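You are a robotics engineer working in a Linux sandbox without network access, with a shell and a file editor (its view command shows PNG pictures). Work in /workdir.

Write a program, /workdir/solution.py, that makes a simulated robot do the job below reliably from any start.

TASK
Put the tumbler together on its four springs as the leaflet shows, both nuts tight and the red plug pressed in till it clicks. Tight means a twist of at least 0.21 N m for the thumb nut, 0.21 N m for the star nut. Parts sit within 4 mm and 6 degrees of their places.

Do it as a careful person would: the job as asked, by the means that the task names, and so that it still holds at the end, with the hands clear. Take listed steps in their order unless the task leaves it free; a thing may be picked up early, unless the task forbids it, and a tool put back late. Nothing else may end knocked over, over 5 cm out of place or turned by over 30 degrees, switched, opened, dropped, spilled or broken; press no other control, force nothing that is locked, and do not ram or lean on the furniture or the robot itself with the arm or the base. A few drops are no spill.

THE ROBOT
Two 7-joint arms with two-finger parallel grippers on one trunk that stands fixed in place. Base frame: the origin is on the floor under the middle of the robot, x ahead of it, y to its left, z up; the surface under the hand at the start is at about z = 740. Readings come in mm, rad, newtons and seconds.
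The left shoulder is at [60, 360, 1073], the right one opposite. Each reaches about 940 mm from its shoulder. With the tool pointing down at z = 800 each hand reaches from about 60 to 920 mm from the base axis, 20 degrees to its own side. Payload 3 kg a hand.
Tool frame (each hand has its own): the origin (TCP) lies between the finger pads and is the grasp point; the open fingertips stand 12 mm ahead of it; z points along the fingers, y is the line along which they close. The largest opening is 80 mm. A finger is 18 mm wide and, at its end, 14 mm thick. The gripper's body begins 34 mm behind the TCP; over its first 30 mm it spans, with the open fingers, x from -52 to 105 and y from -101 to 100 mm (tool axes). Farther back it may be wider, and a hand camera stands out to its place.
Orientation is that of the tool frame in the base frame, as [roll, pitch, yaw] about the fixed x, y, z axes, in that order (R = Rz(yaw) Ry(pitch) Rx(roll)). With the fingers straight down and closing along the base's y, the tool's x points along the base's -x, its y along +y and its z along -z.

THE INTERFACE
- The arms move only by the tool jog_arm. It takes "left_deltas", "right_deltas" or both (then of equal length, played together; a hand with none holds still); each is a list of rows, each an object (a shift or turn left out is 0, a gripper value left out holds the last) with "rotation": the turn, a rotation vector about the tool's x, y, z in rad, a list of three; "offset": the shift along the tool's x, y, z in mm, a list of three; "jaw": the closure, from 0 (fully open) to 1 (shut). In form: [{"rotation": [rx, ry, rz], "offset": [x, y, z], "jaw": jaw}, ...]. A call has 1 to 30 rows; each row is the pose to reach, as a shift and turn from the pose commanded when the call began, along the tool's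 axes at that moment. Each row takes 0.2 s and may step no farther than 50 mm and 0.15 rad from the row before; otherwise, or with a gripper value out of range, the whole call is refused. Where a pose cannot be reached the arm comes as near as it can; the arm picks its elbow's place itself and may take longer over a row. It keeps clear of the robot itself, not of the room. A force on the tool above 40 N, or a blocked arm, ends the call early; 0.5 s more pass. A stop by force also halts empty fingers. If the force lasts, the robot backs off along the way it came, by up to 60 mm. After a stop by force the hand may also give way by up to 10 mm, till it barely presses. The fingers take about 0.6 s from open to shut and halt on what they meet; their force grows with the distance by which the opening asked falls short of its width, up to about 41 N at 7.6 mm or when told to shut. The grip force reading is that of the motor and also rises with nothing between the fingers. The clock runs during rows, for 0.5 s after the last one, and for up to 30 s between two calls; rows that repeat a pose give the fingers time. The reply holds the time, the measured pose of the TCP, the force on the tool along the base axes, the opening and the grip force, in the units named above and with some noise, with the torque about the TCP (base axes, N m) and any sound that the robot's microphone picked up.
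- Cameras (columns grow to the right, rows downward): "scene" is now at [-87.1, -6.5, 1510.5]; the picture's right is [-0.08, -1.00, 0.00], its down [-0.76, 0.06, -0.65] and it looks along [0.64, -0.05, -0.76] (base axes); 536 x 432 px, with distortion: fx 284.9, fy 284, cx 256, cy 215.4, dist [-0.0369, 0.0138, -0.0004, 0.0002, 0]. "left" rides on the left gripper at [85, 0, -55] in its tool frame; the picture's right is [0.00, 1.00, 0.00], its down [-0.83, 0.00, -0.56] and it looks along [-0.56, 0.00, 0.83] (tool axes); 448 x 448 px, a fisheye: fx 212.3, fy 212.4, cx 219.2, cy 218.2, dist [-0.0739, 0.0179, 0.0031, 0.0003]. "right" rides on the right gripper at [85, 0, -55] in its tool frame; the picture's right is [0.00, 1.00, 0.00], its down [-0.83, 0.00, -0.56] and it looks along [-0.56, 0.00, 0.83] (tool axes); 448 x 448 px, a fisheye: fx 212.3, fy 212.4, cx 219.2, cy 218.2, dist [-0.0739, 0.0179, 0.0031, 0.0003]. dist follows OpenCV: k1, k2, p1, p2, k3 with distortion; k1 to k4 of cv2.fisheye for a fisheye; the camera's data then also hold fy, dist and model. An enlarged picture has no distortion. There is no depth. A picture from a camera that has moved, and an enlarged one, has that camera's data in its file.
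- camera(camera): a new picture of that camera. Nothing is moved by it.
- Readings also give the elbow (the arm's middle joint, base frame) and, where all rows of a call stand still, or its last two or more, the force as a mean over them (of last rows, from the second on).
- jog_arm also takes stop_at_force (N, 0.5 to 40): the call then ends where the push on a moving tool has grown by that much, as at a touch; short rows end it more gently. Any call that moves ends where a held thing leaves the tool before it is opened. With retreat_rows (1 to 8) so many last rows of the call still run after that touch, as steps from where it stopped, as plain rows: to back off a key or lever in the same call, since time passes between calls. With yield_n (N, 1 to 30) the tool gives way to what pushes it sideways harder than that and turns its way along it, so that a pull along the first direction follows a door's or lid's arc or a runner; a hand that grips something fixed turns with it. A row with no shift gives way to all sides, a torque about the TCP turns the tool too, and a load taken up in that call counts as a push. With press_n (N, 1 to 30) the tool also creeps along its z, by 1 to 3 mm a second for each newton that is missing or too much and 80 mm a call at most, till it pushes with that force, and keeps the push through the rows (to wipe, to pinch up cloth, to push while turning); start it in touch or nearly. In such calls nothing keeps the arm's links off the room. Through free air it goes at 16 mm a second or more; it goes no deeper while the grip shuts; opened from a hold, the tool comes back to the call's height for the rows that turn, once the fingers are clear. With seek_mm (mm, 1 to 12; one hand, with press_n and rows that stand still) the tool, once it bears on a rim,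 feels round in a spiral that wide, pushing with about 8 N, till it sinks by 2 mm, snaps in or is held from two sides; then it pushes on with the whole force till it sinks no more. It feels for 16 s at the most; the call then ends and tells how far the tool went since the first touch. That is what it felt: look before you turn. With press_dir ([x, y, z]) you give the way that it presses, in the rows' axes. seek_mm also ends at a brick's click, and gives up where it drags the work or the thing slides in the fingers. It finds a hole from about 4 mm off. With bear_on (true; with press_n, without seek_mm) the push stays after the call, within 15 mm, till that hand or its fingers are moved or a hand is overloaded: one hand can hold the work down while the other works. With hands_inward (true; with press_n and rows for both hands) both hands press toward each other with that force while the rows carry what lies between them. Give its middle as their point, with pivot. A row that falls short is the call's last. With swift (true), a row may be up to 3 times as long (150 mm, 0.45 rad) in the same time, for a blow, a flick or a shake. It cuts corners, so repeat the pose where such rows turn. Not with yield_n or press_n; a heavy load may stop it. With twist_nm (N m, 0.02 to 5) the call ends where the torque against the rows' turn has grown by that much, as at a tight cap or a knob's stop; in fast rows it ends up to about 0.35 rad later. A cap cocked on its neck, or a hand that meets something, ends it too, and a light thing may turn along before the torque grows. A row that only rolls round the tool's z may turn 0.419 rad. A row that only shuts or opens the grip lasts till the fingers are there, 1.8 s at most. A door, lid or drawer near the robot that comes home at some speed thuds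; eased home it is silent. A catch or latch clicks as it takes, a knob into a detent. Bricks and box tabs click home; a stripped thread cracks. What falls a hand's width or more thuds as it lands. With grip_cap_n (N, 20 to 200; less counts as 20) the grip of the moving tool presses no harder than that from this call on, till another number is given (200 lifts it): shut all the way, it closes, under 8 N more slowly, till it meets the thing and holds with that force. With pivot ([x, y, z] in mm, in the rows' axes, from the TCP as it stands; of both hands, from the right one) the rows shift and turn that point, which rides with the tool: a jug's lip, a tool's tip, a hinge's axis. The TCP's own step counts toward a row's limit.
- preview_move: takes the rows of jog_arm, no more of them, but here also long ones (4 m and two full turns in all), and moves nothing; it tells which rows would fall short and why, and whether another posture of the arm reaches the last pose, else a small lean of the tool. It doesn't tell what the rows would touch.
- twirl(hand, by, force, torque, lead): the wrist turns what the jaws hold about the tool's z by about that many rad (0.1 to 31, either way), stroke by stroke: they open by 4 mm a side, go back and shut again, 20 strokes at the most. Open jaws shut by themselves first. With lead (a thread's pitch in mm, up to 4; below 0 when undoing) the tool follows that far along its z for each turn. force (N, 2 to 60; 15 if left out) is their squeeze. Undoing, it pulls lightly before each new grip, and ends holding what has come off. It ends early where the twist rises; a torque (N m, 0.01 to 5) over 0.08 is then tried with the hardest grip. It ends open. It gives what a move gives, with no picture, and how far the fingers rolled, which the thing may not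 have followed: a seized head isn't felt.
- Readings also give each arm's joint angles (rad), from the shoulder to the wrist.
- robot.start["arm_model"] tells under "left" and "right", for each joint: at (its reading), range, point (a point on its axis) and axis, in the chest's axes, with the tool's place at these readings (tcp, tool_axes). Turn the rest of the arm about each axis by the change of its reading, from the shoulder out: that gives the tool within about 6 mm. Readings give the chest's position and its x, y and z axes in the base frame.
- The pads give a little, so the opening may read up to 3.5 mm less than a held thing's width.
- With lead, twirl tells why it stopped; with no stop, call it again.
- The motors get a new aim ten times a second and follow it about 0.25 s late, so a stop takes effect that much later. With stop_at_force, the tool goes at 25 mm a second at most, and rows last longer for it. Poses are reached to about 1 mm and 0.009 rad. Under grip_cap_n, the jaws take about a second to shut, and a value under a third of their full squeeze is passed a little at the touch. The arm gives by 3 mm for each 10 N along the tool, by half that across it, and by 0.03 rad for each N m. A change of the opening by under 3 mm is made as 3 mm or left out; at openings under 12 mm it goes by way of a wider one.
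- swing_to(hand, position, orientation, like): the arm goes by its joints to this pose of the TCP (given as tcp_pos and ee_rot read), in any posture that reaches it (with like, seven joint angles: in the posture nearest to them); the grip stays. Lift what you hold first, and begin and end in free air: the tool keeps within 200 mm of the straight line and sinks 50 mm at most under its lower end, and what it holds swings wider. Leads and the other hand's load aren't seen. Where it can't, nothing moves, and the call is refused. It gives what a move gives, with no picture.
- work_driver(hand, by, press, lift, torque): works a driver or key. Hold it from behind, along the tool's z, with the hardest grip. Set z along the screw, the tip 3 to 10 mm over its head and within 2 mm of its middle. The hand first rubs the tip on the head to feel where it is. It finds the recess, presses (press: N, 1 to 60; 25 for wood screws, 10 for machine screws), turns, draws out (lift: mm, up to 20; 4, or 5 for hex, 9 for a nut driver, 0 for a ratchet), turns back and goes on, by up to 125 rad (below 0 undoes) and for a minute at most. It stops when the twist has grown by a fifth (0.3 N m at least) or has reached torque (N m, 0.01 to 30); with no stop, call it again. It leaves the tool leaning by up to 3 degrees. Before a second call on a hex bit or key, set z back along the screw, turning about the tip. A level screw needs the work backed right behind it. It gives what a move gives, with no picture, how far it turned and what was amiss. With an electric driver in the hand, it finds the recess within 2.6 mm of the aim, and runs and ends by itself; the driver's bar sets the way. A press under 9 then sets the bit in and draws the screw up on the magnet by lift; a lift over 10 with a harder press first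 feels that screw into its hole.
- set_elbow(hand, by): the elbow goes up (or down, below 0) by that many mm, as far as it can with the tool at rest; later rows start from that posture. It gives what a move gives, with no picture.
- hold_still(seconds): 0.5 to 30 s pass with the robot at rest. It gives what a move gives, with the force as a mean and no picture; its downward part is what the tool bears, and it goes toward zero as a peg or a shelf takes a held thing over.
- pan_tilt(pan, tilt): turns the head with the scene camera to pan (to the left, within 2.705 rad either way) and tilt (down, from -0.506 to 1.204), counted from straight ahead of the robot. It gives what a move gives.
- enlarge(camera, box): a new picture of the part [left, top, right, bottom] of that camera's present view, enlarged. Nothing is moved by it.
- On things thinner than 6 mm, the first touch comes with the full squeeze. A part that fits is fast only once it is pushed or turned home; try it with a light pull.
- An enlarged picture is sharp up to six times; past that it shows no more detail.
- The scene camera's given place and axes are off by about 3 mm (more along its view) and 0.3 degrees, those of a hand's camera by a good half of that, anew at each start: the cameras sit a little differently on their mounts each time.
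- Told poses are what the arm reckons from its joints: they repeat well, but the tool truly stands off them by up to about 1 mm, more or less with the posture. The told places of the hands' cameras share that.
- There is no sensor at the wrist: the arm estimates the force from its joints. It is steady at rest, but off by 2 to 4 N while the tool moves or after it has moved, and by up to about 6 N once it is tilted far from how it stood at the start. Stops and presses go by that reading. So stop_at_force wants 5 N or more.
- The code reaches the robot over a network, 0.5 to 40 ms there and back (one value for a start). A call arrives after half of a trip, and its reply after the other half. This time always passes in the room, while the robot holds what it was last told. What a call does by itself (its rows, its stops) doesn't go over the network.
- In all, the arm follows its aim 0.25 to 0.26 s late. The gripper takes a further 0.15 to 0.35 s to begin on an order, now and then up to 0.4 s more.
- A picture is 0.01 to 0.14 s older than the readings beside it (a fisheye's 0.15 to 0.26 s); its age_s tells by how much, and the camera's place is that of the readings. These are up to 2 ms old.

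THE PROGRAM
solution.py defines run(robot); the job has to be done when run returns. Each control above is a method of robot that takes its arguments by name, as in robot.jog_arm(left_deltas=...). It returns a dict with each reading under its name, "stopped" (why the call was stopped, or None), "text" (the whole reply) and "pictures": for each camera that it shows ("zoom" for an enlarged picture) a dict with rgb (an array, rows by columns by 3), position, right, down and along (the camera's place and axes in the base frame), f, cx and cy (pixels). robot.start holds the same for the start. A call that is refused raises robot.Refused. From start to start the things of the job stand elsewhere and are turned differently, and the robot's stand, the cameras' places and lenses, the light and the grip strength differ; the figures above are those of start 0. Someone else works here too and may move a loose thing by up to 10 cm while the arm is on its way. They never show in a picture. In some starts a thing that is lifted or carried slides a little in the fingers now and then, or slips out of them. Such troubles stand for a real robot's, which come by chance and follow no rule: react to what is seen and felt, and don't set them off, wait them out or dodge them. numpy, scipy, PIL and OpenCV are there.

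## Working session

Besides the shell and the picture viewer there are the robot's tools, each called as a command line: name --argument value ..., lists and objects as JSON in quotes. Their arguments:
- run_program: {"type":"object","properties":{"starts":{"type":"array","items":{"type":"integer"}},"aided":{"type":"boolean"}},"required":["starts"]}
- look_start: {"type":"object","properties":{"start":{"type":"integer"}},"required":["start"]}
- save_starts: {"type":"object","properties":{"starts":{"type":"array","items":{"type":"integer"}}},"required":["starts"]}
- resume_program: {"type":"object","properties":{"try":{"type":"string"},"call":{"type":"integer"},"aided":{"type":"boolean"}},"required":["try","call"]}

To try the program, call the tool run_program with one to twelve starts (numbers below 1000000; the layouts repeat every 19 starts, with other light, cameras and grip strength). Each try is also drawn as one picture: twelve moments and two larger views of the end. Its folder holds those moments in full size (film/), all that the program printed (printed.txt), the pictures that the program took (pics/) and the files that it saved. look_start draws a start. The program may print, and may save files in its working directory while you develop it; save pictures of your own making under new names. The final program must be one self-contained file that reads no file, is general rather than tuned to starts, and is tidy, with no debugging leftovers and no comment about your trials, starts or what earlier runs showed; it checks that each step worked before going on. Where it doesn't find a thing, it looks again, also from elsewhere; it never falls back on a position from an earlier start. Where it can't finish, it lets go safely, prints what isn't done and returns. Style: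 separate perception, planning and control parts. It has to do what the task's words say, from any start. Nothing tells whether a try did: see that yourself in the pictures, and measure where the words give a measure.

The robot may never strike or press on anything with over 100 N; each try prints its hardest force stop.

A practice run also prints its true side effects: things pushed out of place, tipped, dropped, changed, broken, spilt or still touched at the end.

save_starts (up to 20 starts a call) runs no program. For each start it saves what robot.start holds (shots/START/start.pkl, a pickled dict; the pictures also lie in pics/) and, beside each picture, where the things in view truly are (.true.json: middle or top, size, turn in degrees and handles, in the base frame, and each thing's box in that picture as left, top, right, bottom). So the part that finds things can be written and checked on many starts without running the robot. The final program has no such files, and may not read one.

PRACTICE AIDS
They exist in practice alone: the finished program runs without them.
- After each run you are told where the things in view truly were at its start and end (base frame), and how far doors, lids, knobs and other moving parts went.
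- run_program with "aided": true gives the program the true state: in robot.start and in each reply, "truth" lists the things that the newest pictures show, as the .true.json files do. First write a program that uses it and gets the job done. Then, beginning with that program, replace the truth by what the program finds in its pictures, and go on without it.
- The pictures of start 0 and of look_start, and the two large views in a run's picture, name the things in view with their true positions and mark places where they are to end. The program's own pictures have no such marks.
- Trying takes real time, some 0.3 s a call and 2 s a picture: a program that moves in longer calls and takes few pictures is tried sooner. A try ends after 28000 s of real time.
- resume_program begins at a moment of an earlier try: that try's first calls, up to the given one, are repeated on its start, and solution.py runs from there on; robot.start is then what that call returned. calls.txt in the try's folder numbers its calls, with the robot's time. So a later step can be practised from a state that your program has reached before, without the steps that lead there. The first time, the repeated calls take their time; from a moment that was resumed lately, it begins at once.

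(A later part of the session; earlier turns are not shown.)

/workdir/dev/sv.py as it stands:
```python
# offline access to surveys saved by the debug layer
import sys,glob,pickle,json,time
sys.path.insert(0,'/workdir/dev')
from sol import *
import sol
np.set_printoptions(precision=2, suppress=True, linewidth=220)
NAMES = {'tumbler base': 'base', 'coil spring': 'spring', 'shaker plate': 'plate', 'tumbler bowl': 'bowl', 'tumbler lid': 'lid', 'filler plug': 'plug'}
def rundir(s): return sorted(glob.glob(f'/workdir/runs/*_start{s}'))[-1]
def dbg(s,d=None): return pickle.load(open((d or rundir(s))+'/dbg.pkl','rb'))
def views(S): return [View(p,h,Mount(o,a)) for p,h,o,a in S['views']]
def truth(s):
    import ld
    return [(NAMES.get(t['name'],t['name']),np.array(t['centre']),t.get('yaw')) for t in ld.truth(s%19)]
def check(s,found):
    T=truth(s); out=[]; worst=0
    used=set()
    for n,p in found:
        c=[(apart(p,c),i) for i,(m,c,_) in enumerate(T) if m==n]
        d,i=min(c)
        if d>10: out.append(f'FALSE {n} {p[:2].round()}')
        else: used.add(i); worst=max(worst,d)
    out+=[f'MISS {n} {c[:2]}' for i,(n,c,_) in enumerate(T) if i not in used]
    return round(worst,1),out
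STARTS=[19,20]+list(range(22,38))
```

run_program --starts '[47,48,49,50,51,52,53,54,55,56,57,58]' --aided true

```text
start 47: the program ran to its end; ended at 1566 s after 819 calls; force stops 0; side effects: none; picture: runs/029_start47/film.png
truly, at the start (base frame, mm): tumbler base middle [590.0, -75.0, 776.0], turned -90.0 degrees; coil spring middle [720.0, -76.0, 755.0], turned -61.0 degrees; coil spring middle [705.0, -20.0, 755.0], turned 106.0 degrees; coil spring middle [489.0, -130.0, 755.0], turned 156.0 degrees; coil spring middle [708.0, -271.0, 755.0], turned -16.0 degrees; shaker plate middle [707.0, 104.0, 796.0], turned -85.0 degrees; tumbler bowl middle [479.0, 130.0, 770.0], turned 154.0 degrees; clamp washer middle [744.0, -215.0, 744.0], turned -96.0 degrees; tumbler lid middle [375.0, -257.0, 751.0], turned -106.0 degrees; rubber washer middle [556.0, -243.0, 744.0], turned -83.0 degrees; thumb nut middle [615.0, -256.0, 747.0], turned 10.0 degrees; star nut middle [801.0, -423.0, 749.0], turned -6.0 degrees; filler plug middle [759.0, -359.0, 749.0], turned 178.0 degrees; copper fan pendant middle [505.0, 275.0, 770.0], turned -90.0 degrees; black fan pendant middle [541.0, 275.0, 770.0], turned -90.0 degrees; gold fan pendant middle [577.0, 275.0, 770.0], turned -90.0 degrees
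truly, at the end (base frame, mm): tumbler base middle [609.0, -122.0, 776.0], turned -93.0 degrees; coil spring middle [641.0, -94.0, 815.0], turned -5.0 degrees; shaker plate middle [610.0, -122.0, 877.0], turned -95.0 degrees; tumbler bowl middle [610.0, -121.0, 865.0], turned 131.0 degrees; clamp washer middle [610.0, -123.0, 874.0], turned -128.0 degrees; tumbler lid middle [610.0, -122.0, 901.0], turned -94.0 degrees; rubber washer middle [609.0, -122.0, 917.0], turned -77.0 degrees; thumb nut middle [610.0, -122.0, 886.0], turned -16.0 degrees; star nut middle [610.0, -122.0, 930.0], turned 51.0 degrees; filler plug middle [607.0, -162.0, 902.0], turned -167.0 degrees; cloth middle [596.0, -517.0, 756.0], its own corners [[549.0, -610.0, 752.0], [600.0, -599.0, 755.0], [592.0, -410.0, 741.0], [530.0, -503.0, 741.0]], 28% lying open; rack foot middle [605.0, 480.0, 859.0], turned -90.0 degrees; hook bar middle [497.0, 480.0, 748.0], turned -90.0 degrees; leaflet middle [819.0, -670.0, 873.0], turned -90.0 degrees; hook bar middle [711.0, 480.0, 748.0], turned -90.0 degrees; hook bar middle [774.0, 480.0, 748.0], turned -90.0 degrees
While trying to find the base: the base is not under the hand.
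While trying to fit the clamp washer: the fingers missed the clamp washer.
The tumbler is put together.
calls 819 real 2805 fitted 12

start 48: the program ran to its end; ended at 1499 s after 851 calls; force stops 0; side effects: none; picture: runs/029_start48/film.png
truly, at the start (base frame, mm): tumbler base middle [640.0, -75.0, 776.0], turned -90.0 degrees; coil spring middle [529.0, -27.0, 755.0], turned -9.0 degrees; coil spring middle [791.0, -270.0, 755.0], turned 3.0 degrees; coil spring middle [796.0, -216.0, 755.0], turned -57.0 degrees; coil spring middle [574.0, -295.0, 755.0], turned -8.0 degrees; shaker plate middle [771.0, 108.0, 796.0], turned -90.0 degrees; tumbler bowl middle [589.0, 114.0, 770.0], turned 30.0 degrees; clamp washer middle [857.0, -347.0, 744.0], turned 113.0 degrees; tumbler lid middle [427.0, -189.0, 751.0], turned -108.0 degrees; rubber washer middle [586.0, -251.0, 744.0], turned -73.0 degrees; thumb nut middle [798.0, -49.0, 747.0], turned 75.0 degrees; star nut middle [797.0, -104.0, 749.0], turned 167.0 degrees; filler plug middle [624.0, -194.0, 749.0], turned 10.0 degrees; copper fan pendant middle [663.0, 275.0, 770.0], turned -90.0 degrees; gold fan pendant middle [627.0, 275.0, 770.0], turned -90.0 degrees; black fan pendant middle [699.0, 275.0, 770.0], turned -90.0 degrees
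truly, at the end (base frame, mm): tumbler base middle [640.0, -75.0, 776.0], turned -90.0 degrees; coil spring middle [610.0, -104.0, 815.0], turned 0.0 degrees; coil spring middle [670.0, -46.0, 815.0], turned -2.0 degrees; coil spring middle [611.0, -45.0, 815.0], turned -42.0 degrees; coil spring middle [669.0, -105.0, 815.0], turned 2.0 degrees; shaker plate middle [640.0, -75.0, 877.0], turned -92.0 degrees; tumbler bowl middle [640.0, -74.0, 865.0], turned 31.0 degrees; clamp washer middle [640.0, -74.0, 874.0], turned 114.0 degrees; tumbler lid middle [640.0, -75.0, 901.0], turned -94.0 degrees; rubber washer middle [640.0, -76.0, 917.0], turned -80.0 degrees; thumb nut middle [640.0, -75.0, 886.0], turned 63.0 degrees; star nut middle [640.0, -75.0, 930.0], turned 117.0 degrees; filler plug middle [637.0, -115.0, 902.0], turned -20.0 degrees; cloth middle [646.0, -517.0, 756.0], its own corners [[599.0, -610.0, 752.0], [650.0, -599.0, 755.0], [642.0, -410.0, 741.0], [580.0, -503.0, 741.0]], 28% lying open; hook bar middle [547.0, 480.0, 748.0], turned -90.0 degrees; rack foot middle [655.0, 480.0, 859.0], turned -90.0 degrees
The tumbler is put together.
calls 851 real 2936 fitted 12

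start 49: the program ran to its end; ended at 1885 s after 1009 calls; force stops 0; side effects: none; picture: runs/029_start49/film.png
truly, at the start (base frame, mm): tumbler base middle [685.0, 36.0, 776.0], turned -96.0 degrees; coil spring middle [747.0, -165.0, 755.0], turned 69.0 degrees; coil spring middle [803.0, 294.0, 755.0], turned -8.0 degrees; coil spring middle [819.0, 73.0, 755.0], turned 40.0 degrees; coil spring middle [806.0, -114.0, 755.0], turned -163.0 degrees; shaker plate middle [825.0, 200.0, 796.0], turned -90.0 degrees; tumbler bowl middle [624.0, 236.0, 770.0], turned -166.0 degrees; clamp washer middle [767.0, -323.0, 744.0], turned 96.0 degrees; tumbler lid middle [492.0, -144.0, 751.0], turned -124.0 degrees; rubber washer middle [697.0, -74.0, 744.0], turned 128.0 degrees; thumb nut middle [624.0, -125.0, 747.0], turned -85.0 degrees; star nut middle [796.0, -40.0, 749.0], turned 8.0 degrees; filler plug middle [796.0, -176.0, 749.0], turned 177.0 degrees; copper fan pendant middle [605.0, 375.0, 770.0], turned -90.0 degrees; black fan pendant middle [641.0, 375.0, 770.0], turned -90.0 degrees; gold fan pendant middle [677.0, 375.0, 770.0], turned -90.0 degrees
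truly, at the end (base frame, mm): tumbler base middle [685.0, 36.0, 776.0], turned -96.0 degrees; shaker plate middle [684.0, 36.0, 877.0], turned -98.0 degrees; tumbler bowl middle [684.0, 35.0, 865.0], turned -157.0 degrees; clamp washer middle [684.0, 36.0, 874.0], turned 88.0 degrees; tumbler lid middle [684.0, 35.0, 901.0], turned -98.0 degrees; rubber washer middle [684.0, 35.0, 917.0], turned 120.0 degrees; thumb nut middle [684.0, 36.0, 886.0], turned -121.0 degrees; star nut middle [684.0, 36.0, 930.0], turned -52.0 degrees; filler plug middle [678.0, -4.0, 902.0], turned 152.0 degrees; hook bar middle [597.0, 580.0, 748.0], turned -90.0 degrees; rack foot middle [705.0, 580.0, 859.0], turned -90.0 degrees; copper fan pendant middle [605.0, 375.0, 770.0], turned -90.0 degrees; black fan pendant middle [641.0, 375.0, 770.0], turned -90.0 degrees; cloth middle [696.0, -417.0, 756.0], its own corners [[649.0, -510.0, 752.0], [700.0, -499.0, 755.0], [692.0, -310.0, 741.0], [630.0, -403.0, 741.0]], 28% lying open; gold fan pendant middle [677.0, 375.0, 770.0], turned -90.0 degrees; copper fan pendant middle [713.0, 375.0, 770.0], turned -90.0 degrees
While trying to fit the spring: the fingers missed the spring.
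While trying to fit the plate: the plate slipped out of the fingers.
While trying to fit the bowl: the bowl slipped out of the fingers.
The tumbler is put together.
calls 1009 real 3443 fitted 12

start 50: the program ran to its end; ended at 1475 s after 801 calls; force stops 0; side effects: none; picture: runs/029_start50/film.png
truly, at the start (base frame, mm): tumbler base middle [606.0, -46.0, 776.0], turned -97.0 degrees; coil spring middle [705.0, 101.0, 755.0], turned 7.0 degrees; coil spring middle [598.0, 133.0, 755.0], turned -34.0 degrees; coil spring middle [715.0, -41.0, 755.0], turned -55.0 degrees; coil spring middle [712.0, -280.0, 755.0], turned -152.0 degrees; shaker plate middle [713.0, 195.0, 796.0], turned -82.0 degrees; tumbler bowl middle [478.0, 154.0, 770.0], turned 89.0 degrees; clamp washer middle [779.0, -369.0, 744.0], turned 104.0 degrees; tumbler lid middle [539.0, -216.0, 751.0], turned -90.0 degrees; rubber washer middle [634.0, 80.0, 744.0], turned 9.0 degrees; thumb nut middle [412.0, -28.0, 747.0], turned 177.0 degrees; star nut middle [685.0, -216.0, 749.0], turned -86.0 degrees; filler plug middle [568.0, -340.0, 749.0], turned -47.0 degrees; copper fan pendant middle [613.0, 325.0, 770.0], turned -90.0 degrees; black fan pendant middle [649.0, 325.0, 770.0], turned -90.0 degrees; gold fan pendant middle [577.0, 325.0, 770.0], turned -90.0 degrees
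truly, at the end (base frame, mm): tumbler base middle [606.0, -46.0, 776.0], turned -97.0 degrees; coil spring middle [639.0, -21.0, 815.0], turned 13.0 degrees; coil spring middle [580.0, -12.0, 815.0], turned -30.0 degrees; coil spring middle [572.0, -71.0, 815.0], turned -48.0 degrees; coil spring middle [631.0, -79.0, 815.0], turned -158.0 degrees; shaker plate middle [606.0, -46.0, 877.0], turned -99.0 degrees; tumbler bowl middle [606.0, -47.0, 865.0], turned 88.0 degrees; clamp washer middle [606.0, -46.0, 874.0], turned 114.0 degrees; tumbler lid middle [606.0, -46.0, 901.0], turned -101.0 degrees; rubber washer middle [606.0, -46.0, 917.0], turned -8.0 degrees; thumb nut middle [606.0, -46.0, 886.0], turned 153.0 degrees; star nut middle [606.0, -46.0, 930.0], turned -127.0 degrees; filler plug middle [599.0, -85.0, 902.0], turned -65.0 degrees; rack foot middle [605.0, 530.0, 859.0], turned -90.0 degrees; hook bar middle [497.0, 530.0, 748.0], turned -90.0 degrees; cloth middle [596.0, -467.0, 756.0], its own corners [[549.0, -560.0, 752.0], [600.0, -549.0, 755.0], [592.0, -360.0, 741.0], [530.0, -453.0, 741.0]], 28% lying open
While trying to fit the spring: the fingers missed the spring.
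The tumbler is put together.
calls 801 real 2900 fitted 12

start 51: the program ran to its end; ended at 1407 s after 786 calls; force stops 0; side effects: none; picture: runs/029_start51/film.png
truly, at the start (base frame, mm): tumbler base middle [590.0, 25.0, 776.0], turned -90.0 degrees; coil spring middle [609.0, 221.0, 755.0], turned -1.0 degrees; coil spring middle [732.0, -103.0, 755.0], turned -173.0 degrees; coil spring middle [599.0, 168.0, 755.0], turned 11.0 degrees; coil spring middle [689.0, -108.0, 755.0], turned -61.0 degrees; shaker plate middle [712.0, 237.0, 796.0], turned -99.0 degrees; tumbler bowl middle [462.0, 205.0, 770.0], turned 175.0 degrees; clamp washer middle [698.0, -227.0, 744.0], turned 169.0 degrees; tumbler lid middle [531.0, -160.0, 751.0], turned 110.0 degrees; rubber washer middle [654.0, -165.0, 744.0], turned 107.0 degrees; thumb nut middle [445.0, 55.0, 747.0], turned -62.0 degrees; star nut middle [719.0, -51.0, 749.0], turned -153.0 degrees; filler plug middle [481.0, -13.0, 749.0], turned -34.0 degrees; black fan pendant middle [541.0, 375.0, 770.0], turned -90.0 degrees; copper fan pendant middle [505.0, 375.0, 770.0], turned -90.0 degrees; gold fan pendant middle [577.0, 375.0, 770.0], turned -90.0 degrees
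truly, at the end (base frame, mm): tumbler base middle [590.0, 25.0, 776.0], turned -90.0 degrees; coil spring middle [620.0, 54.0, 815.0], turned -6.0 degrees; coil spring middle [560.0, -5.0, 815.0], turned -178.0 degrees; coil spring middle [619.0, -5.0, 815.0], turned 21.0 degrees; coil spring middle [561.0, 55.0, 815.0], turned -70.0 degrees; shaker plate middle [591.0, 25.0, 877.0], turned 178.0 degrees; tumbler bowl middle [590.0, 25.0, 865.0], turned 168.0 degrees; clamp washer middle [590.0, 25.0, 874.0], turned 166.0 degrees; tumbler lid middle [590.0, 25.0, 901.0], turned -89.0 degrees; rubber washer middle [590.0, 25.0, 917.0], turned 96.0 degrees; thumb nut middle [591.0, 25.0, 886.0], turned -99.0 degrees; star nut middle [591.0, 25.0, 930.0], turned -172.0 degrees; filler plug middle [590.0, -15.0, 902.0], turned -102.0 degrees; rack foot middle [605.0, 580.0, 859.0], turned -90.0 degrees; hook bar middle [497.0, 580.0, 748.0], turned -90.0 degrees; cloth middle [596.0, -417.0, 756.0], its own corners [[549.0, -510.0, 752.0], [600.0, -499.0, 755.0], [592.0, -310.0, 741.0], [530.0, -403.0, 741.0]], 28% lying open
The tumbler is put together.
calls 786 real 2684 fitted 12

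start 52: the program ran to its end; ended at 2121 s after 1434 calls; force stops 0; side effects: none; picture: runs/029_start52/film.png
truly, at the start (base frame, mm): tumbler base middle [584.0, -42.0, 776.0], turned -88.0 degrees; coil spring middle [463.0, -15.0, 755.0], turned -38.0 degrees; coil spring middle [652.0, -152.0, 755.0], turned -42.0 degrees; coil spring middle [401.0, -83.0, 755.0], turned 159.0 degrees; coil spring middle [747.0, -75.0, 755.0], turned -108.0 degrees; shaker plate middle [704.0, 167.0, 796.0], turned -109.0 degrees; tumbler bowl middle [442.0, 172.0, 770.0], turned 153.0 degrees; clamp washer middle [698.0, -29.0, 744.0], turned -179.0 degrees; tumbler lid middle [380.0, -205.0, 751.0], turned 94.0 degrees; rubber washer middle [791.0, -282.0, 744.0], turned -166.0 degrees; thumb nut middle [571.0, -153.0, 747.0], turned 152.0 degrees; star nut middle [755.0, -362.0, 749.0], turned 171.0 degrees; filler plug middle [718.0, -250.0, 749.0], turned 154.0 degrees; cloth middle [596.0, -467.0, 756.0], its own corners [[549.0, -560.0, 752.0], [600.0, -549.0, 755.0], [592.0, -360.0, 741.0], [530.0, -453.0, 741.0]], 28% lying open; copper fan pendant middle [505.0, 325.0, 770.0], turned -90.0 degrees; black fan pendant middle [541.0, 325.0, 770.0], turned -90.0 degrees
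truly, at the end (base frame, mm): tumbler base middle [584.0, -42.0, 776.0], turned -88.0 degrees; coil spring middle [613.0, -11.0, 815.0], turned -43.0 degrees; shaker plate middle [584.0, -40.0, 877.0], turned -88.0 degrees; tumbler bowl middle [584.0, -40.0, 865.0], turned 149.0 degrees; tumbler lid middle [584.0, -40.0, 901.0], turned -87.0 degrees; rubber washer middle [584.0, -40.0, 917.0], turned -177.0 degrees; star nut middle [584.0, -40.0, 930.0], turned 137.0 degrees; filler plug middle [586.0, -80.0, 902.0], turned 50.0 degrees; rack foot middle [605.0, 530.0, 859.0], turned -90.0 degrees; hook bar middle [497.0, 530.0, 748.0], turned -90.0 degrees; cloth middle [596.0, -467.0, 756.0], its own corners [[549.0, -560.0, 752.0], [600.0, -549.0, 755.0], [592.0, -360.0, 741.0], [530.0, -453.0, 741.0]], 28% lying open; leaflet middle [819.0, -620.0, 873.0], turned -90.0 degrees; hook bar middle [711.0, 530.0, 748.0], turned -90.0 degrees; black fan pendant middle [541.0, 325.0, 770.0], turned -90.0 degrees; gold fan pendant middle [577.0, 325.0, 770.0], turned -90.0 degrees; copper fan pendant middle [505.0, 325.0, 770.0], turned -90.0 degrees
While trying to fit the plate: the plate slipped out of the fingers.
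While trying to fit the rubber washer: the rubber washer does not go on.
While trying to fit the plug: the plug does not go on.
While trying to fit the plug: the plug does not go on.
The tumbler is put together.
calls 1434 real 3656 fitted 12

start 53: the program ran to its end; ended at 1360 s after 710 calls; force stops 0; side effects: none; picture: runs/029_start53/film.png
truly, at the start (base frame, mm): tumbler base middle [580.0, -130.0, 776.0], turned -87.0 degrees; coil spring middle [713.0, -156.0, 755.0], turned 40.0 degrees; coil spring middle [588.0, -29.0, 755.0], turned -2.0 degrees; coil spring middle [693.0, -261.0, 755.0], turned 34.0 degrees; coil spring middle [757.0, -121.0, 755.0], turned -25.0 degrees; shaker plate middle [715.0, 40.0, 796.0], turned -94.0 degrees; tumbler bowl middle [464.0, 73.0, 770.0], turned -74.0 degrees; clamp washer middle [837.0, -428.0, 744.0], turned -128.0 degrees; tumbler lid middle [575.0, -331.0, 751.0], turned -98.0 degrees; rubber washer middle [433.0, -167.0, 744.0], turned 51.0 degrees; thumb nut middle [704.0, -309.0, 747.0], turned -4.0 degrees; star nut middle [739.0, -378.0, 749.0], turned 114.0 degrees; filler plug middle [728.0, -73.0, 749.0], turned -147.0 degrees; gold fan pendant middle [577.0, 225.0, 770.0], turned -90.0 degrees; copper fan pendant middle [613.0, 225.0, 770.0], turned -90.0 degrees; black fan pendant middle [541.0, 225.0, 770.0], turned -90.0 degrees
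truly, at the end (base frame, mm): tumbler base middle [580.0, -130.0, 776.0], turned -87.0 degrees; coil spring middle [609.0, -99.0, 815.0], turned 47.0 degrees; coil spring middle [552.0, -161.0, 815.0], turned -33.0 degrees; coil spring middle [611.0, -158.0, 815.0], turned 39.0 degrees; coil spring middle [549.0, -101.0, 815.0], turned -21.0 degrees; shaker plate middle [581.0, -130.0, 877.0], turned -89.0 degrees; tumbler bowl middle [581.0, -130.0, 865.0], turned -82.0 degrees; clamp washer middle [581.0, -131.0, 874.0], turned -140.0 degrees; tumbler lid middle [581.0, -129.0, 901.0], turned -89.0 degrees; rubber washer middle [581.0, -130.0, 917.0], turned 52.0 degrees; thumb nut middle [581.0, -130.0, 886.0], turned -27.0 degrees; star nut middle [581.0, -130.0, 930.0], turned 83.0 degrees; filler plug middle [581.0, -169.0, 902.0], turned -155.0 degrees; cloth middle [596.0, -567.0, 756.0], its own corners [[550.0, -660.0, 752.0], [600.0, -649.0, 755.0], [592.0, -460.0, 741.0], [530.0, -553.0, 741.0]], 28% lying open; rack foot middle [605.0, 430.0, 859.0], turned -90.0 degrees; hook bar middle [497.0, 430.0, 748.0], turned -90.0 degrees
The tumbler is put together.
calls 710 real 2587 fitted 12

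start 54: the program ran to its end; ended at 1214 s after 797 calls; force stops 0; side effects: none; picture: runs/029_start54/film.png
truly, at the start (base frame, mm): tumbler base middle [594.0, -102.0, 776.0], turned 87.0 degrees; coil spring middle [550.0, 76.0, 755.0], turned -138.0 degrees; coil spring middle [633.0, 200.0, 755.0], turned 13.0 degrees; coil spring middle [705.0, -221.0, 755.0], turned 150.0 degrees; coil spring middle [691.0, -278.0, 755.0], turned -20.0 degrees; shaker plate middle [709.0, 59.0, 796.0], turned 171.0 degrees; tumbler bowl middle [430.0, 112.0, 770.0], turned -67.0 degrees; clamp washer middle [427.0, -69.0, 744.0], turned 139.0 degrees; tumbler lid middle [469.0, -283.0, 751.0], turned -100.0 degrees; rubber washer middle [753.0, -96.0, 744.0], turned 156.0 degrees; thumb nut middle [748.0, -283.0, 747.0], turned -155.0 degrees; star nut middle [781.0, -363.0, 749.0], turned 115.0 degrees; filler plug middle [477.0, -130.0, 749.0], turned 82.0 degrees; copper fan pendant middle [505.0, 275.0, 770.0], turned -90.0 degrees; cloth middle [596.0, -517.0, 756.0], its own corners [[550.0, -610.0, 752.0], [600.0, -599.0, 755.0], [592.0, -410.0, 741.0], [530.0, -503.0, 741.0]], 28% lying open; black fan pendant middle [541.0, 275.0, 770.0], turned -90.0 degrees
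truly, at the end (base frame, mm): tumbler base middle [594.0, -102.0, 776.0], turned 87.0 degrees; shaker plate middle [594.0, -101.0, 877.0], turned -93.0 degrees; tumbler bowl middle [712.0, -358.0, 770.0], turned 120.0 degrees; clamp washer middle [427.0, -69.0, 744.0], turned 139.0 degrees; tumbler lid middle [469.0, -283.0, 751.0], turned -100.0 degrees; rubber washer middle [678.0, 59.0, 744.0], turned 173.0 degrees; thumb nut middle [748.0, -283.0, 747.0], turned -155.0 degrees; star nut middle [797.0, -371.0, 749.0], turned 162.0 degrees; filler plug middle [477.0, -130.0, 749.0], turned 82.0 degrees; cloth middle [596.0, -517.0, 756.0], its own corners [[550.0, -610.0, 752.0], [600.0, -599.0, 755.0], [592.0, -410.0, 741.0], [530.0, -503.0, 741.0]], 28% lying open; rack foot middle [605.0, 480.0, 859.0], turned -90.0 degrees; hook bar middle [497.0, 480.0, 748.0], turned -90.0 degrees; leaflet middle [819.0, -670.0, 873.0], turned -90.0 degrees; hook bar middle [711.0, 480.0, 748.0], turned -90.0 degrees; hook bar middle [774.0, 480.0, 748.0], turned -90.0 degrees; gold fan pendant middle [577.0, 275.0, 770.0], turned -90.0 degrees
While trying to fit the spring: the spring does not go on.
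While trying to fit the bowl: the fingers missed the rubber washer.
While trying to fit the bowl: the fingers missed the rubber washer.
While trying to fit the bowl: the fingers missed the rubber washer.
While trying to fit the bowl: the bowl slipped out of the fingers.
While trying to fit the bowl: the bowl is not where it was seen.
While trying to fit the bowl: the bowl is not where it was seen.
Stopped: could not fit the bowl. Not fitted: bowl, clamp washer, thumb nut, lid, rubber washer, star nut, plug.
calls 797 real 2056 fitted 5

start 55: the program ran to its end; ended at 1049 s after 677 calls; force stops 0; side effects: none; picture: runs/029_start55/film.png
truly, at the start (base frame, mm): tumbler base middle [597.0, -19.0, 776.0], turned -94.0 degrees; coil spring middle [763.0, -194.0, 755.0], turned 114.0 degrees; coil spring middle [598.0, -158.0, 755.0], turned -165.0 degrees; coil spring middle [377.0, -94.0, 755.0], turned 132.0 degrees; coil spring middle [725.0, -19.0, 755.0], turned 41.0 degrees; shaker plate middle [642.0, 155.0, 796.0], turned 170.0 degrees; tumbler bowl middle [367.0, 131.0, 770.0], turned -109.0 degrees; clamp washer middle [713.0, -350.0, 744.0], turned 60.0 degrees; tumbler lid middle [393.0, -240.0, 751.0], turned -173.0 degrees; rubber washer middle [768.0, -47.0, 744.0], turned 96.0 degrees; thumb nut middle [443.0, -48.0, 747.0], turned 41.0 degrees; star nut middle [592.0, -256.0, 749.0], turned -90.0 degrees; filler plug middle [725.0, -132.0, 749.0], turned -91.0 degrees; gold fan pendant middle [577.0, 325.0, 770.0], turned -90.0 degrees; black fan pendant middle [541.0, 325.0, 770.0], turned -90.0 degrees; copper fan pendant middle [613.0, 325.0, 770.0], turned -90.0 degrees
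truly, at the end (base frame, mm): tumbler base middle [597.0, -19.0, 776.0], turned -94.0 degrees; shaker plate middle [597.0, -21.0, 877.0], turned 176.0 degrees; tumbler bowl middle [596.0, -21.0, 865.0], turned -116.0 degrees; clamp washer middle [597.0, -20.0, 874.0], turned 64.0 degrees; tumbler lid middle [393.0, -240.0, 751.0], turned -173.0 degrees; rubber washer middle [638.0, -181.0, 744.0], turned 57.0 degrees; thumb nut middle [443.0, -48.0, 747.0], turned 41.0 degrees; star nut middle [592.0, -256.0, 749.0], turned -90.0 degrees; filler plug middle [725.0, -132.0, 749.0], turned -91.0 degrees; rack foot middle [605.0, 530.0, 859.0], turned -90.0 degrees; hook bar middle [497.0, 530.0, 748.0], turned -90.0 degrees; cloth middle [596.0, -467.0, 756.0], its own corners [[549.0, -560.0, 752.0], [600.0, -549.0, 755.0], [592.0, -360.0, 741.0], [530.0, -453.0, 741.0]], 28% lying open; leaflet middle [819.0, -620.0, 873.0], turned -90.0 degrees; hook bar middle [711.0, 530.0, 748.0], turned -90.0 degrees; gold fan pendant middle [577.0, 325.0, 770.0], turned -90.0 degrees; black fan pendant middle [541.0, 325.0, 770.0], turned -90.0 degrees
While trying to fit the thumb nut: the fingers missed the thumb nut.
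While trying to fit the thumb nut: the fingers missed the thumb nut.
While trying to fit the thumb nut: the fingers missed the thumb nut.
While trying to fit the thumb nut: the fingers missed the thumb nut.
While trying to fit the thumb nut: the fingers missed the thumb nut.
While trying to fit the thumb nut: the fingers missed the thumb nut.
Stopped: could not fit the thumb nut. Not fitted: thumb nut, lid, rubber washer, star nut, plug.
calls 677 real 1769 fitted 7

start 56: the program ran to its end; ended at 1375 s after 740 calls; force stops 0; side effects: none; picture: runs/029_start56/film.png
truly, at the start (base frame, mm): tumbler base middle [591.0, 45.0, 776.0], turned 158.0 degrees; coil spring middle [685.0, -88.0, 755.0], turned 49.0 degrees; coil spring middle [727.0, -97.0, 755.0], turned 91.0 degrees; coil spring middle [748.0, -14.0, 755.0], turned 138.0 degrees; coil spring middle [565.0, 221.0, 755.0], turned 162.0 degrees; shaker plate middle [680.0, 254.0, 796.0], turned -79.0 degrees; tumbler bowl middle [457.0, 270.0, 770.0], turned 3.0 degrees; clamp washer middle [369.0, -12.0, 744.0], turned -166.0 degrees; tumbler lid middle [519.0, -147.0, 751.0], turned -2.0 degrees; rubber washer middle [639.0, -141.0, 744.0], turned -9.0 degrees; thumb nut middle [461.0, -3.0, 747.0], turned 19.0 degrees; star nut middle [753.0, -202.0, 749.0], turned 13.0 degrees; filler plug middle [415.0, 120.0, 749.0], turned 53.0 degrees; gold fan pendant middle [577.0, 425.0, 770.0], turned -90.0 degrees; black fan pendant middle [541.0, 425.0, 770.0], turned -90.0 degrees; copper fan pendant middle [613.0, 425.0, 770.0], turned -90.0 degrees
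truly, at the end (base frame, mm): tumbler base middle [655.0, 113.0, 776.0], turned 157.0 degrees; coil spring middle [669.0, 73.0, 815.0], turned -27.0 degrees; coil spring middle [694.0, 128.0, 815.0], turned 66.0 degrees; coil spring middle [640.0, 152.0, 815.0], turned 88.0 degrees; coil spring middle [616.0, 98.0, 815.0], turned 158.0 degrees; shaker plate middle [654.0, 112.0, 877.0], turned -115.0 degrees; tumbler bowl middle [654.0, 113.0, 865.0], turned 1.0 degrees; clamp washer middle [654.0, 113.0, 874.0], turned -102.0 degrees; tumbler lid middle [654.0, 113.0, 901.0], turned 157.0 degrees; rubber washer middle [654.0, 112.0, 917.0], turned -26.0 degrees; thumb nut middle [654.0, 112.0, 886.0], turned 2.0 degrees; star nut middle [654.0, 112.0, 930.0], turned 50.0 degrees; filler plug middle [617.0, 128.0, 902.0], turned 101.0 degrees; rack foot middle [605.0, 630.0, 859.0], turned -90.0 degrees; gold fan pendant middle [577.0, 425.0, 770.0], turned -90.0 degrees; black fan pendant middle [541.0, 425.0, 770.0], turned -90.0 degrees
While trying to find the base: the base is not under the hand.
The tumbler is put together.
calls 740 real 2616 fitted 12

start 57: the program ran to its end; ended at 962 s after 532 calls; force stops 0; side effects: none; picture: runs/029_start57/film.png
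truly, at the start (base frame, mm): tumbler base middle [539.0, -16.0, 776.0], turned -107.0 degrees; coil spring middle [377.0, 72.0, 755.0], turned 113.0 degrees; coil spring middle [346.0, -108.0, 755.0], turned 156.0 degrees; coil spring middle [669.0, -228.0, 755.0], turned 125.0 degrees; coil spring middle [641.0, -326.0, 755.0], turned -132.0 degrees; shaker plate middle [708.0, 68.0, 796.0], turned -100.0 degrees; tumbler bowl middle [555.0, 165.0, 770.0], turned -90.0 degrees; clamp washer middle [664.0, -106.0, 744.0], turned -64.0 degrees; tumbler lid middle [559.0, -217.0, 751.0], turned 179.0 degrees; rubber washer middle [730.0, -86.0, 744.0], turned -168.0 degrees; thumb nut middle [671.0, -167.0, 747.0], turned 42.0 degrees; star nut middle [768.0, -335.0, 749.0], turned -111.0 degrees; filler plug middle [405.0, -178.0, 749.0], turned 134.0 degrees; copper fan pendant middle [505.0, 325.0, 770.0], turned -90.0 degrees; black fan pendant middle [541.0, 325.0, 770.0], turned -90.0 degrees; gold fan pendant middle [577.0, 325.0, 770.0], turned -90.0 degrees
truly, at the end (base frame, mm): tumbler base middle [539.0, -16.0, 776.0], turned -107.0 degrees; coil spring middle [559.0, -53.0, 815.0], turned 122.0 degrees; coil spring middle [576.0, 3.0, 815.0], turned 162.0 degrees; coil spring middle [518.0, 21.0, 815.0], turned 128.0 degrees; coil spring middle [652.0, -344.0, 749.0], turned -143.0 degrees; shaker plate middle [708.0, 68.0, 796.0], turned -100.0 degrees; tumbler bowl middle [555.0, 165.0, 770.0], turned -90.0 degrees; clamp washer middle [664.0, -106.0, 744.0], turned -64.0 degrees; tumbler lid middle [559.0, -217.0, 751.0], turned 179.0 degrees; rubber washer middle [730.0, -86.0, 744.0], turned -168.0 degrees; thumb nut middle [671.0, -167.0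, 747.0], turned 42.0 degrees; star nut middle [768.0, -335.0, 749.0], turned -111.0 degrees; filler plug middle [405.0, -178.0, 749.0], turned 134.0 degrees; rack foot middle [605.0, 530.0, 859.0], turned -90.0 degrees; hook bar middle [497.0, 530.0, 748.0], turned -90.0 degrees; cloth middle [596.0, -467.0, 756.0], its own corners [[549.0, -560.0, 752.0], [600.0, -549.0, 755.0], [592.0, -360.0, 741.0], [530.0, -453.0, 741.0]], 28% lying open
While trying to fit the spring: the fingers missed the spring.
While trying to fit the spring: the spring slipped out of the fingers.
While trying to fit the spring: the spring has been moved.
While trying to fit the spring: the spring has been moved.
While trying to fit the spring: the spring has been moved.
While trying to fit the spring: the spring has been moved.
While trying to fit the spring: the spring has been moved.
While trying to fit the spring: the spring has been moved.
Stopped: could not fit the spring. Not fitted: spring, plate, bowl, clamp washer, thumb nut, lid, rubber washer, star nut, plug.
calls 532 real 1593 fitted 3

start 58: the program ran to its end; ended at 1347 s after 702 calls; force stops 0; side effects: none; picture: runs/029_start58/film.png
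truly, at the start (base frame, mm): tumbler base middle [629.0, -15.0, 776.0], turned 5.0 degrees; coil spring middle [701.0, -129.0, 755.0], turned -19.0 degrees; coil spring middle [753.0, -59.0, 755.0], turned -151.0 degrees; coil spring middle [753.0, 9.0, 755.0], turned -33.0 degrees; coil spring middle [724.0, -299.0, 755.0], turned -88.0 degrees; shaker plate middle [711.0, 166.0, 796.0], turned -98.0 degrees; tumbler bowl middle [389.0, 43.0, 770.0], turned 99.0 degrees; clamp washer middle [600.0, -140.0, 744.0], turned 7.0 degrees; tumbler lid middle [452.0, -211.0, 751.0], turned 55.0 degrees; rubber washer middle [896.0, -277.0, 744.0], turned -27.0 degrees; thumb nut middle [724.0, -188.0, 747.0], turned -67.0 degrees; star nut middle [634.0, -248.0, 749.0], turned 50.0 degrees; filler plug middle [366.0, -79.0, 749.0], turned -21.0 degrees; copper fan pendant middle [613.0, 325.0, 770.0], turned -90.0 degrees; gold fan pendant middle [577.0, 325.0, 770.0], turned -90.0 degrees; black fan pendant middle [649.0, 325.0, 770.0], turned -90.0 degrees
truly, at the end (base frame, mm): tumbler base middle [629.0, -15.0, 776.0], turned 5.0 degrees; coil spring middle [597.0, 13.0, 815.0], turned -33.0 degrees; coil spring middle [601.0, -47.0, 815.0], turned -155.0 degrees; coil spring middle [661.0, -42.0, 815.0], turned 26.0 degrees; coil spring middle [656.0, 17.0, 815.0], turned -87.0 degrees; shaker plate middle [629.0, -15.0, 877.0], turned 93.0 degrees; tumbler bowl middle [630.0, -14.0, 865.0], turned 95.0 degrees; clamp washer middle [630.0, -15.0, 874.0], turned -4.0 degrees; tumbler lid middle [629.0, -14.0, 901.0], turned 4.0 degrees; rubber washer middle [629.0, -15.0, 917.0], turned -91.0 degrees; thumb nut middle [629.0, -15.0, 886.0], turned -100.0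 degrees; star nut middle [629.0, -15.0, 930.0], turned 6.0 degrees; filler plug middle [669.0, -12.0, 902.0], turned -37.0 degrees; rack foot middle [605.0, 530.0, 859.0], turned -90.0 degrees; hook bar middle [497.0, 530.0, 748.0], turned -90.0 degrees; cloth middle [596.0, -467.0, 756.0], its own corners [[549.0, -560.0, 752.0], [600.0, -549.0, 755.0], [592.0, -360.0, 741.0], [530.0, -453.0, 741.0]], 28% lying open
The tumbler is put together.
calls 702 real 2608 fitted 12
```

```bash
cd /workdir; for s in 47 49 50 52 54 55 56 57; do echo "== $s"; grep -E "MISHAP|SLIP|SHORT" runs/029_start$s/log.txt | grep -v "MISHAP fit_next" | cut -c1-150; done; cat dev/sh.py dev/slides.py; python dev/slides.py '029*' | cut -c1-200
```

```text
== 47
#34 MISHAP measure_base the base is not under the hand
#434 MISHAP pick the fingers missed the clamp washer
#434 MISHAP shift the fingers missed the clamp washer
== 49
#211 MISHAP pick the fingers missed the spring
#391 SLIP send<find_plate_pegs<fit_plate [825.5, 199.4, 1013.0]
#493 SLIP send<look_down_on<aim_at [569.9, 274.5, 953.9]
== 50
#145 MISHAP pick the fingers missed the spring
== 52
#295 SLIP send<find_plate_pegs<fit_plate [704.6, 168.7, 1078.8]
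#768 MISHAP insert the rubber washer does not go on
#1141 MISHAP insert the plug does not go on
#1345 MISHAP insert the plug does not go on
== 54
#415 MISHAP insert the spring does not go on
#565 MISHAP pick the fingers missed the rubber washer
#565 MISHAP shift the fingers missed the rubber washer
#608 MISHAP pick the fingers missed the rubber washer
#608 MISHAP shift the fingers missed the rubber washer
#649 MISHAP pick the fingers missed the rubber washer
#649 MISHAP shift the fingers missed the rubber washer
== 55
#460 MISHAP pick the fingers missed the thumb nut
#501 MISHAP pick the fingers missed the thumb nut
#542 MISHAP pick the fingers missed the thumb nut
#583 MISHAP pick the fingers missed the thumb nut
#631 MISHAP pick the fingers missed the thumb nut
#675 MISHAP pick the fingers missed the thumb nut
== 56
#35 MISHAP measure_base the base is not under the hand
== 57
#140 MISHAP pick the fingers missed the spring
#268 SLIP send<look_down_on<aim_at [639.9, -326.3, 876.2]
#344 MISHAP pick the spring has been moved
#380 MISHAP pick the spring has been moved
#418 MISHAP pick the spring has been moved
#456 MISHAP pick the spring has been moved
#493 MISHAP pick the spring has been moved
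#530 MISHAP pick the spring has been moved
import sys,re,glob
d=sorted(glob.glob(f'/workdir/runs/{sys.argv[1]}'))[-1]; a,b=int(sys.argv[2]),int(sys.argv[3])
for l in open(d+'/log.txt'):
    m=re.match(r'#(\d+) ',l)
    if m and a<=int(m[1])<=b: print(re.sub(r' +',' ',l.rstrip()).replace('<fit_next','').replace('<retry','')[:int(sys.argv[4]) if len(sys.argv)>4 else 260])
import sys; sys.path.insert(0,'/workdir/dev')
from sv import *
def pairs(pat):
    for d in sorted(glob.glob('/workdir/runs/'+pat)):
        try: R=dbg(0,d)['recs']
        except Exception: continue
        first=None; seen=set()
        for r in R:
            if r['by'][0]!='sight_load' or not r.get('held') or r['n'] in seen: continue
            seen.add(r['n'])
            part=globals()[r['name']]; hand,load,gap=r['held'][0]
            T=[t for t in r['truth'] if t['name']==part.name]
            t=min(T,key=lambda t:np.linalg.norm(np.array(t['centre'])-hand[:3])) if T else None
            r['inhand']=place(invert(hand),t['centre']) if t else np.full(3,np.nan); r['tilt']=t['tilt'] if t else -1; r['gap']=gap; r['load']=load
            if r['by'][1]=='pick': first=r
            else: yield d,part,first,r
if __name__=='__main__':
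    n=0
    for d,part,a,b in pairs(sys.argv[1]):
        n+=1; dd=b['inhand']-a['inhand']
        if np.abs(dd).max()>1.6 or abs(b['tilt']-a['tilt'])>1 : print(d[-7:],b['n'],part.name,dd,'tilt',a['tilt'],b['tilt'],'gap',a['gap'],b['gap'],'fit',(b['pose']-a['pose']))
    print(n)
start47 700 star nut [-1.24 -0.04 -3.22] tilt 0 6 gap 30.6 30.1 fit [ 0.97  0.   -3.67  0.   -0.02  0.  ]
start48 470 clamp washer [-0.04  0.12 -1.3 ] tilt 0 3 gap 28.9 28.9 fit [ 1.88  0.   -2.25  0.   -0.04  0.  ]
start49 547 bowl [-0.18 -0.95 -1.63] tilt 0 1 gap 2.4 2.4 fit [ 0.36  0.   -1.61  0.    0.01  0.  ]
start52 643 rubber washer [-0.93  0.45 -4.09] tilt 4 10 gap 21.3 20.2 fit [-1.18  0.   -3.77  0.   -0.17  0.  ]
start52 653 rubber washer [-0.43  0.4  -3.7 ] tilt 4 8 gap 21.3 19.9 fit [-0.98  0.   -3.65  0.   -0.17  0.  ]
start52 660 rubber washer [-0.43  0.49 -3.3 ] tilt 4 8 gap 21.3 19.9 fit [-1.27  0.   -3.36  0.   -0.17  0.  ]
start52 668 rubber washer [-0.36  0.5  -3.  ] tilt 4 0 gap 21.3 21.6 fit [-2.62  0.   -1.36  0.   -0.07  0.  ]
start52 678 rubber washer [ 0.23  0.64 -3.  ] tilt 4 0 gap 21.3 21.6 fit [-2.33  0.   -1.37  0.   -0.06  0.  ]
start52 690 rubber washer [-0.16  1.22 -3.2 ] tilt 4 0 gap 21.3 21.6 fit [-2.42  0.   -1.33  0.   -0.06  0.  ]
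start52 698 rubber washer [-0.38  0.4  -3.4 ] tilt 4 0 gap 21.3 21.6 fit [-2.34  0.   -1.35  0.   -0.06  0.  ]
start52 708 rubber washer [-0.5  0.8 -2.7] tilt 4 1 gap 21.3 21.6 fit [-2.42  0.   -1.1   0.   -0.05  0.  ]
start52 720 rubber washer [-0.59  0.59 -3.4 ] tilt 4 1 gap 21.3 21.6 fit [-2.77  0.   -0.85  0.   -0.05  0.  ]
start52 732 rubber washer [ 0.12  0.43 -2.3 ] tilt 4 1 gap 21.3 21.6 fit [-2.52  0.   -0.97  0.   -0.04  0.  ]
start52 740 rubber washer [ 0.09  0.93 -2.7 ] tilt 4 1 gap 21.3 21.6 fit [-2.03  0.   -1.32  0.   -0.05  0.  ]
start52 752 rubber washer [ 0.42  0.55 -2.1 ] tilt 4 3 gap 21.3 21.6 fit [-2.4   0.   -0.68  0.   -0.02  0.  ]
start52 760 rubber washer [-0.2   0.71 -2.1 ] tilt 4 3 gap 21.3 21.6 fit [-2.33  0.   -0.62  0.   -0.01  0.  ]
start52 772 rubber washer [ 0.26  0.73 -3.  ] tilt 4 3 gap 21.3 21.6 fit [-2.59  0.   -0.43  0.   -0.01  0.  ]
start52 991 plug [-0.38 -0.   -2.7 ] tilt 0 0 gap 23.2 23.0 fit [-0.35  0.   -2.83  0.   -0.08  0.  ]
start52 1001 plug [-0.35 -0.58 -2.6 ] tilt 0 0 gap 23.2 23.0 fit [-0.68  0.   -2.48  0.   -0.01  0.  ]
start52 1011 plug [-0.54  0.03 -2.9 ] tilt 0 0 gap 23.2 23.0 fit [-0.68  0.   -2.69  0.   -0.08  0.  ]
start52 1021 plug [-0.54 -0.27 -2.7 ] tilt 0 0 gap 23.2 23.0 fit [-0.67  0.   -2.54  0.   -0.07  0.  ]
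start52 1035 plug [-0.21  0.05 -2.6 ] tilt 0 0 gap 23.2 23.0 fit [-0.78  0.   -2.48  0.   -0.01  0.  ]
start52 1049 plug [-0.34 -0.34 -3.2 ] tilt 0 0 gap 23.2 23.0 fit [-0.53  0.   -2.63  0.   -0.01  0.  ]
start52 1061 plug [ 0.14  0.24 -3.1 ] tilt 0 0 gap 23.2 23.0 fit [-0.92  0.   -2.33  0.   -0.07  0.  ]
start52 1075 plug [ 0.05 -0.41 -2.5 ] tilt 0 0 gap 23.2 23.0 fit [-0.69  0.   -2.56  0.   -0.08  0.  ]
start52 1087 plug [-0.35 -0.41 -3.1 ] tilt 0 0 gap 23.2 23.0 fit [-1.9   0.   -1.6   0.   -0.06  0.  ]
start52 1097 plug [-0.04 -0.31 -2.6 ] tilt 0 0 gap 23.2 23.0 fit [-0.82  0.   -2.56  0.   -0.08  0.  ]
start52 1111 plug [-0.54 -0.   -2.6 ] tilt 0 0 gap 23.2 23.0 fit [-0.62  0.   -2.48  0.   -0.03  0.  ]
start52 1124 plug [ 0.15 -0.42 -3.2 ] tilt 0 0 gap 23.2 23.0 fit [-0.66  0.   -2.55  0.   -0.01  0.  ]
start52 1134 plug [-0.34 -0.11 -2.5 ] tilt 0 0 gap 23.2 23.0 fit [-0.67  0.   -2.67  0.   -0.08  0.  ]
start52 1146 plug [ 0.26 -0.49 -3.  ] tilt 0 0 gap 23.2 23.0 fit [-0.48  0.   -2.73  0.   -0.08  0.  ]
start52 1203 plug [-0.49  0.42 -3.2 ] tilt 0 0 gap 23.5 23.0 fit [-2.94  0.   -2.31  0.   -0.12  0.  ]
start52 1217 plug [-0.16  0.84 -3.81] tilt 0 0 gap 23.5 23.0 fit [-1.61  0.   -3.18  0.   -0.08  0.  ]
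start52 1231 plug [-0.09  0.97 -3.5 ] tilt 0 0 gap 23.5 23.0 fit [-2.23  0.   -2.81  0.   -0.11  0.  ]
start52 1242 plug [-1.09  1.19 -5.3 ] tilt 0 2 gap 23.5 23.0 fit [-2.18  0.   -4.17  0.   -0.06  0.  ]
start52 1252 plug [-0.56  0.61 -4.5 ] tilt 0 2 gap 23.5 23.0 fit [-2.58  0.   -3.97  0.   -0.08  0.  ]
start52 1263 plug [-1.26  1.06 -4.4 ] tilt 0 7 gap 23.5 23.0 fit [-2.62  0.   -4.09  0.   -0.11  0.  ]
start52 1273 plug [-1.12  1.27 -5.  ] tilt 0 8 gap 23.5 23.0 fit [-2.62  0.   -4.22  0.   -0.13  0.  ]
start52 1283 plug [-1.52  0.51 -4.1 ] tilt 0 7 gap 23.5 23.0 fit [-2.58  0.   -4.22  0.   -0.12  0.  ]
start52 1294 plug [-1.25  0.41 -6.7 ] tilt 0 6 gap 23.5 23.0 fit [-3.38  0.   -3.88  0.   -0.04  0.  ]
start52 1303 plug [-1.69  1.02 -5.81] tilt 0 12 gap 23.5 23.0 fit [-2.98  0.   -3.92  0.   -0.09  0.  ]
start52 1314 plug [-2.09  0.94 -6.21] tilt 0 12 gap 23.5 23.0 fit [-3.67  0.   -4.13  0.   -0.12  0.  ]
start52 1325 plug [-1.5   0.87 -6.31] tilt 0 12 gap 23.5 23.0 fit [-2.79  0.   -3.69  0.   -0.07  0.  ]
start52 1336 plug [-1.49  0.97 -5.51] tilt 0 13 gap 23.5 23.0 fit [-2.82  0.   -3.62  0.   -0.09  0.  ]
start52 1350 plug [-1.39  0.77 -5.6 ] tilt 0 10 gap 23.5 23.0 fit [ 4.22  0.    4.22  0.   -0.14  0.  ]
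start54 274 spring [-0.28 -0.54 -3.3 ] tilt 0 0 gap 19.1 18.2 fit [ 0.25  0.   -2.62  0.    0.03  0.  ]
start54 285 spring [ 0.21 -0.15 -3.2 ] tilt 0 0 gap 19.1 18.2 fit [ 0.11  0.   -2.61  0.    0.    0.  ]
start54 293 spring [-0.05 -0.8  -3.4 ] tilt 0 0 gap 19.1 18.2 fit [-1.02  0.   -1.75  0.    0.03  0.  ]
start54 305 spring [-0.15 -0.54 -2.4 ] tilt 0 0 gap 19.1 18.2 fit [ 1.58  0.   -3.46  0.    0.01  0.  ]
start54 315 spring [ 0.12 -0.19 -2.5 ] tilt 0 0 gap 19.1 18.2 fit [ 2.28  0.   -2.84  0.    0.04  0.  ]
start54 325 spring [ 0.22 -0.76 -2.9 ] tilt 0 0 gap 19.1 18.2 fit [ 1.76  0.   -3.44  0.    0.02  0.  ]
start54 337 spring [-0.49 -0.38 -2.9 ] tilt 0 0 gap 19.1 18.2 fit [ 0.13  0.   -2.12  0.    0.03  0.  ]
start54 345 spring [ 0.02 -0.15 -2.9 ] tilt 0 0 gap 19.1 18.2 fit [ 2.71  0.   -3.62  0.    0.04  0.  ]
start54 357 spring [-0.66 -0.37 -2.3 ] tilt 0 1 gap 19.1 18.2 fit [ 1.42  0.   -3.17  0.    0.02  0.  ]
start54 369 spring [ 0.07 -0.82 -2.3 ] tilt 0 1 gap 19.1 18.2 fit [ 2.18  0.   -3.23  0.    0.04  0.  ]
start54 381 spring [ 0.42 -1.17 -2.9 ] tilt 0 1 gap 19.1 18.2 fit [ 2.83  0.   -3.62  0.    0.04  0.  ]
start54 393 spring [ 0.27 -0.65 -2.  ] tilt 0 2 gap 19.1 18.2 fit [-0.8   0.   -1.49  0.    0.01  0.  ]
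start54 405 spring [ 0.57 -0.76 -2.8 ] tilt 0 3 gap 19.1 18.2 fit [ 1.52  0.   -2.58  0.    0.    0.  ]
start54 419 spring [-0.65 -0.39 -5.3 ] tilt 0 3 gap 19.1 18.2 fit [-2.23  0.   -3.39  0.    0.05  0.  ]
201
```

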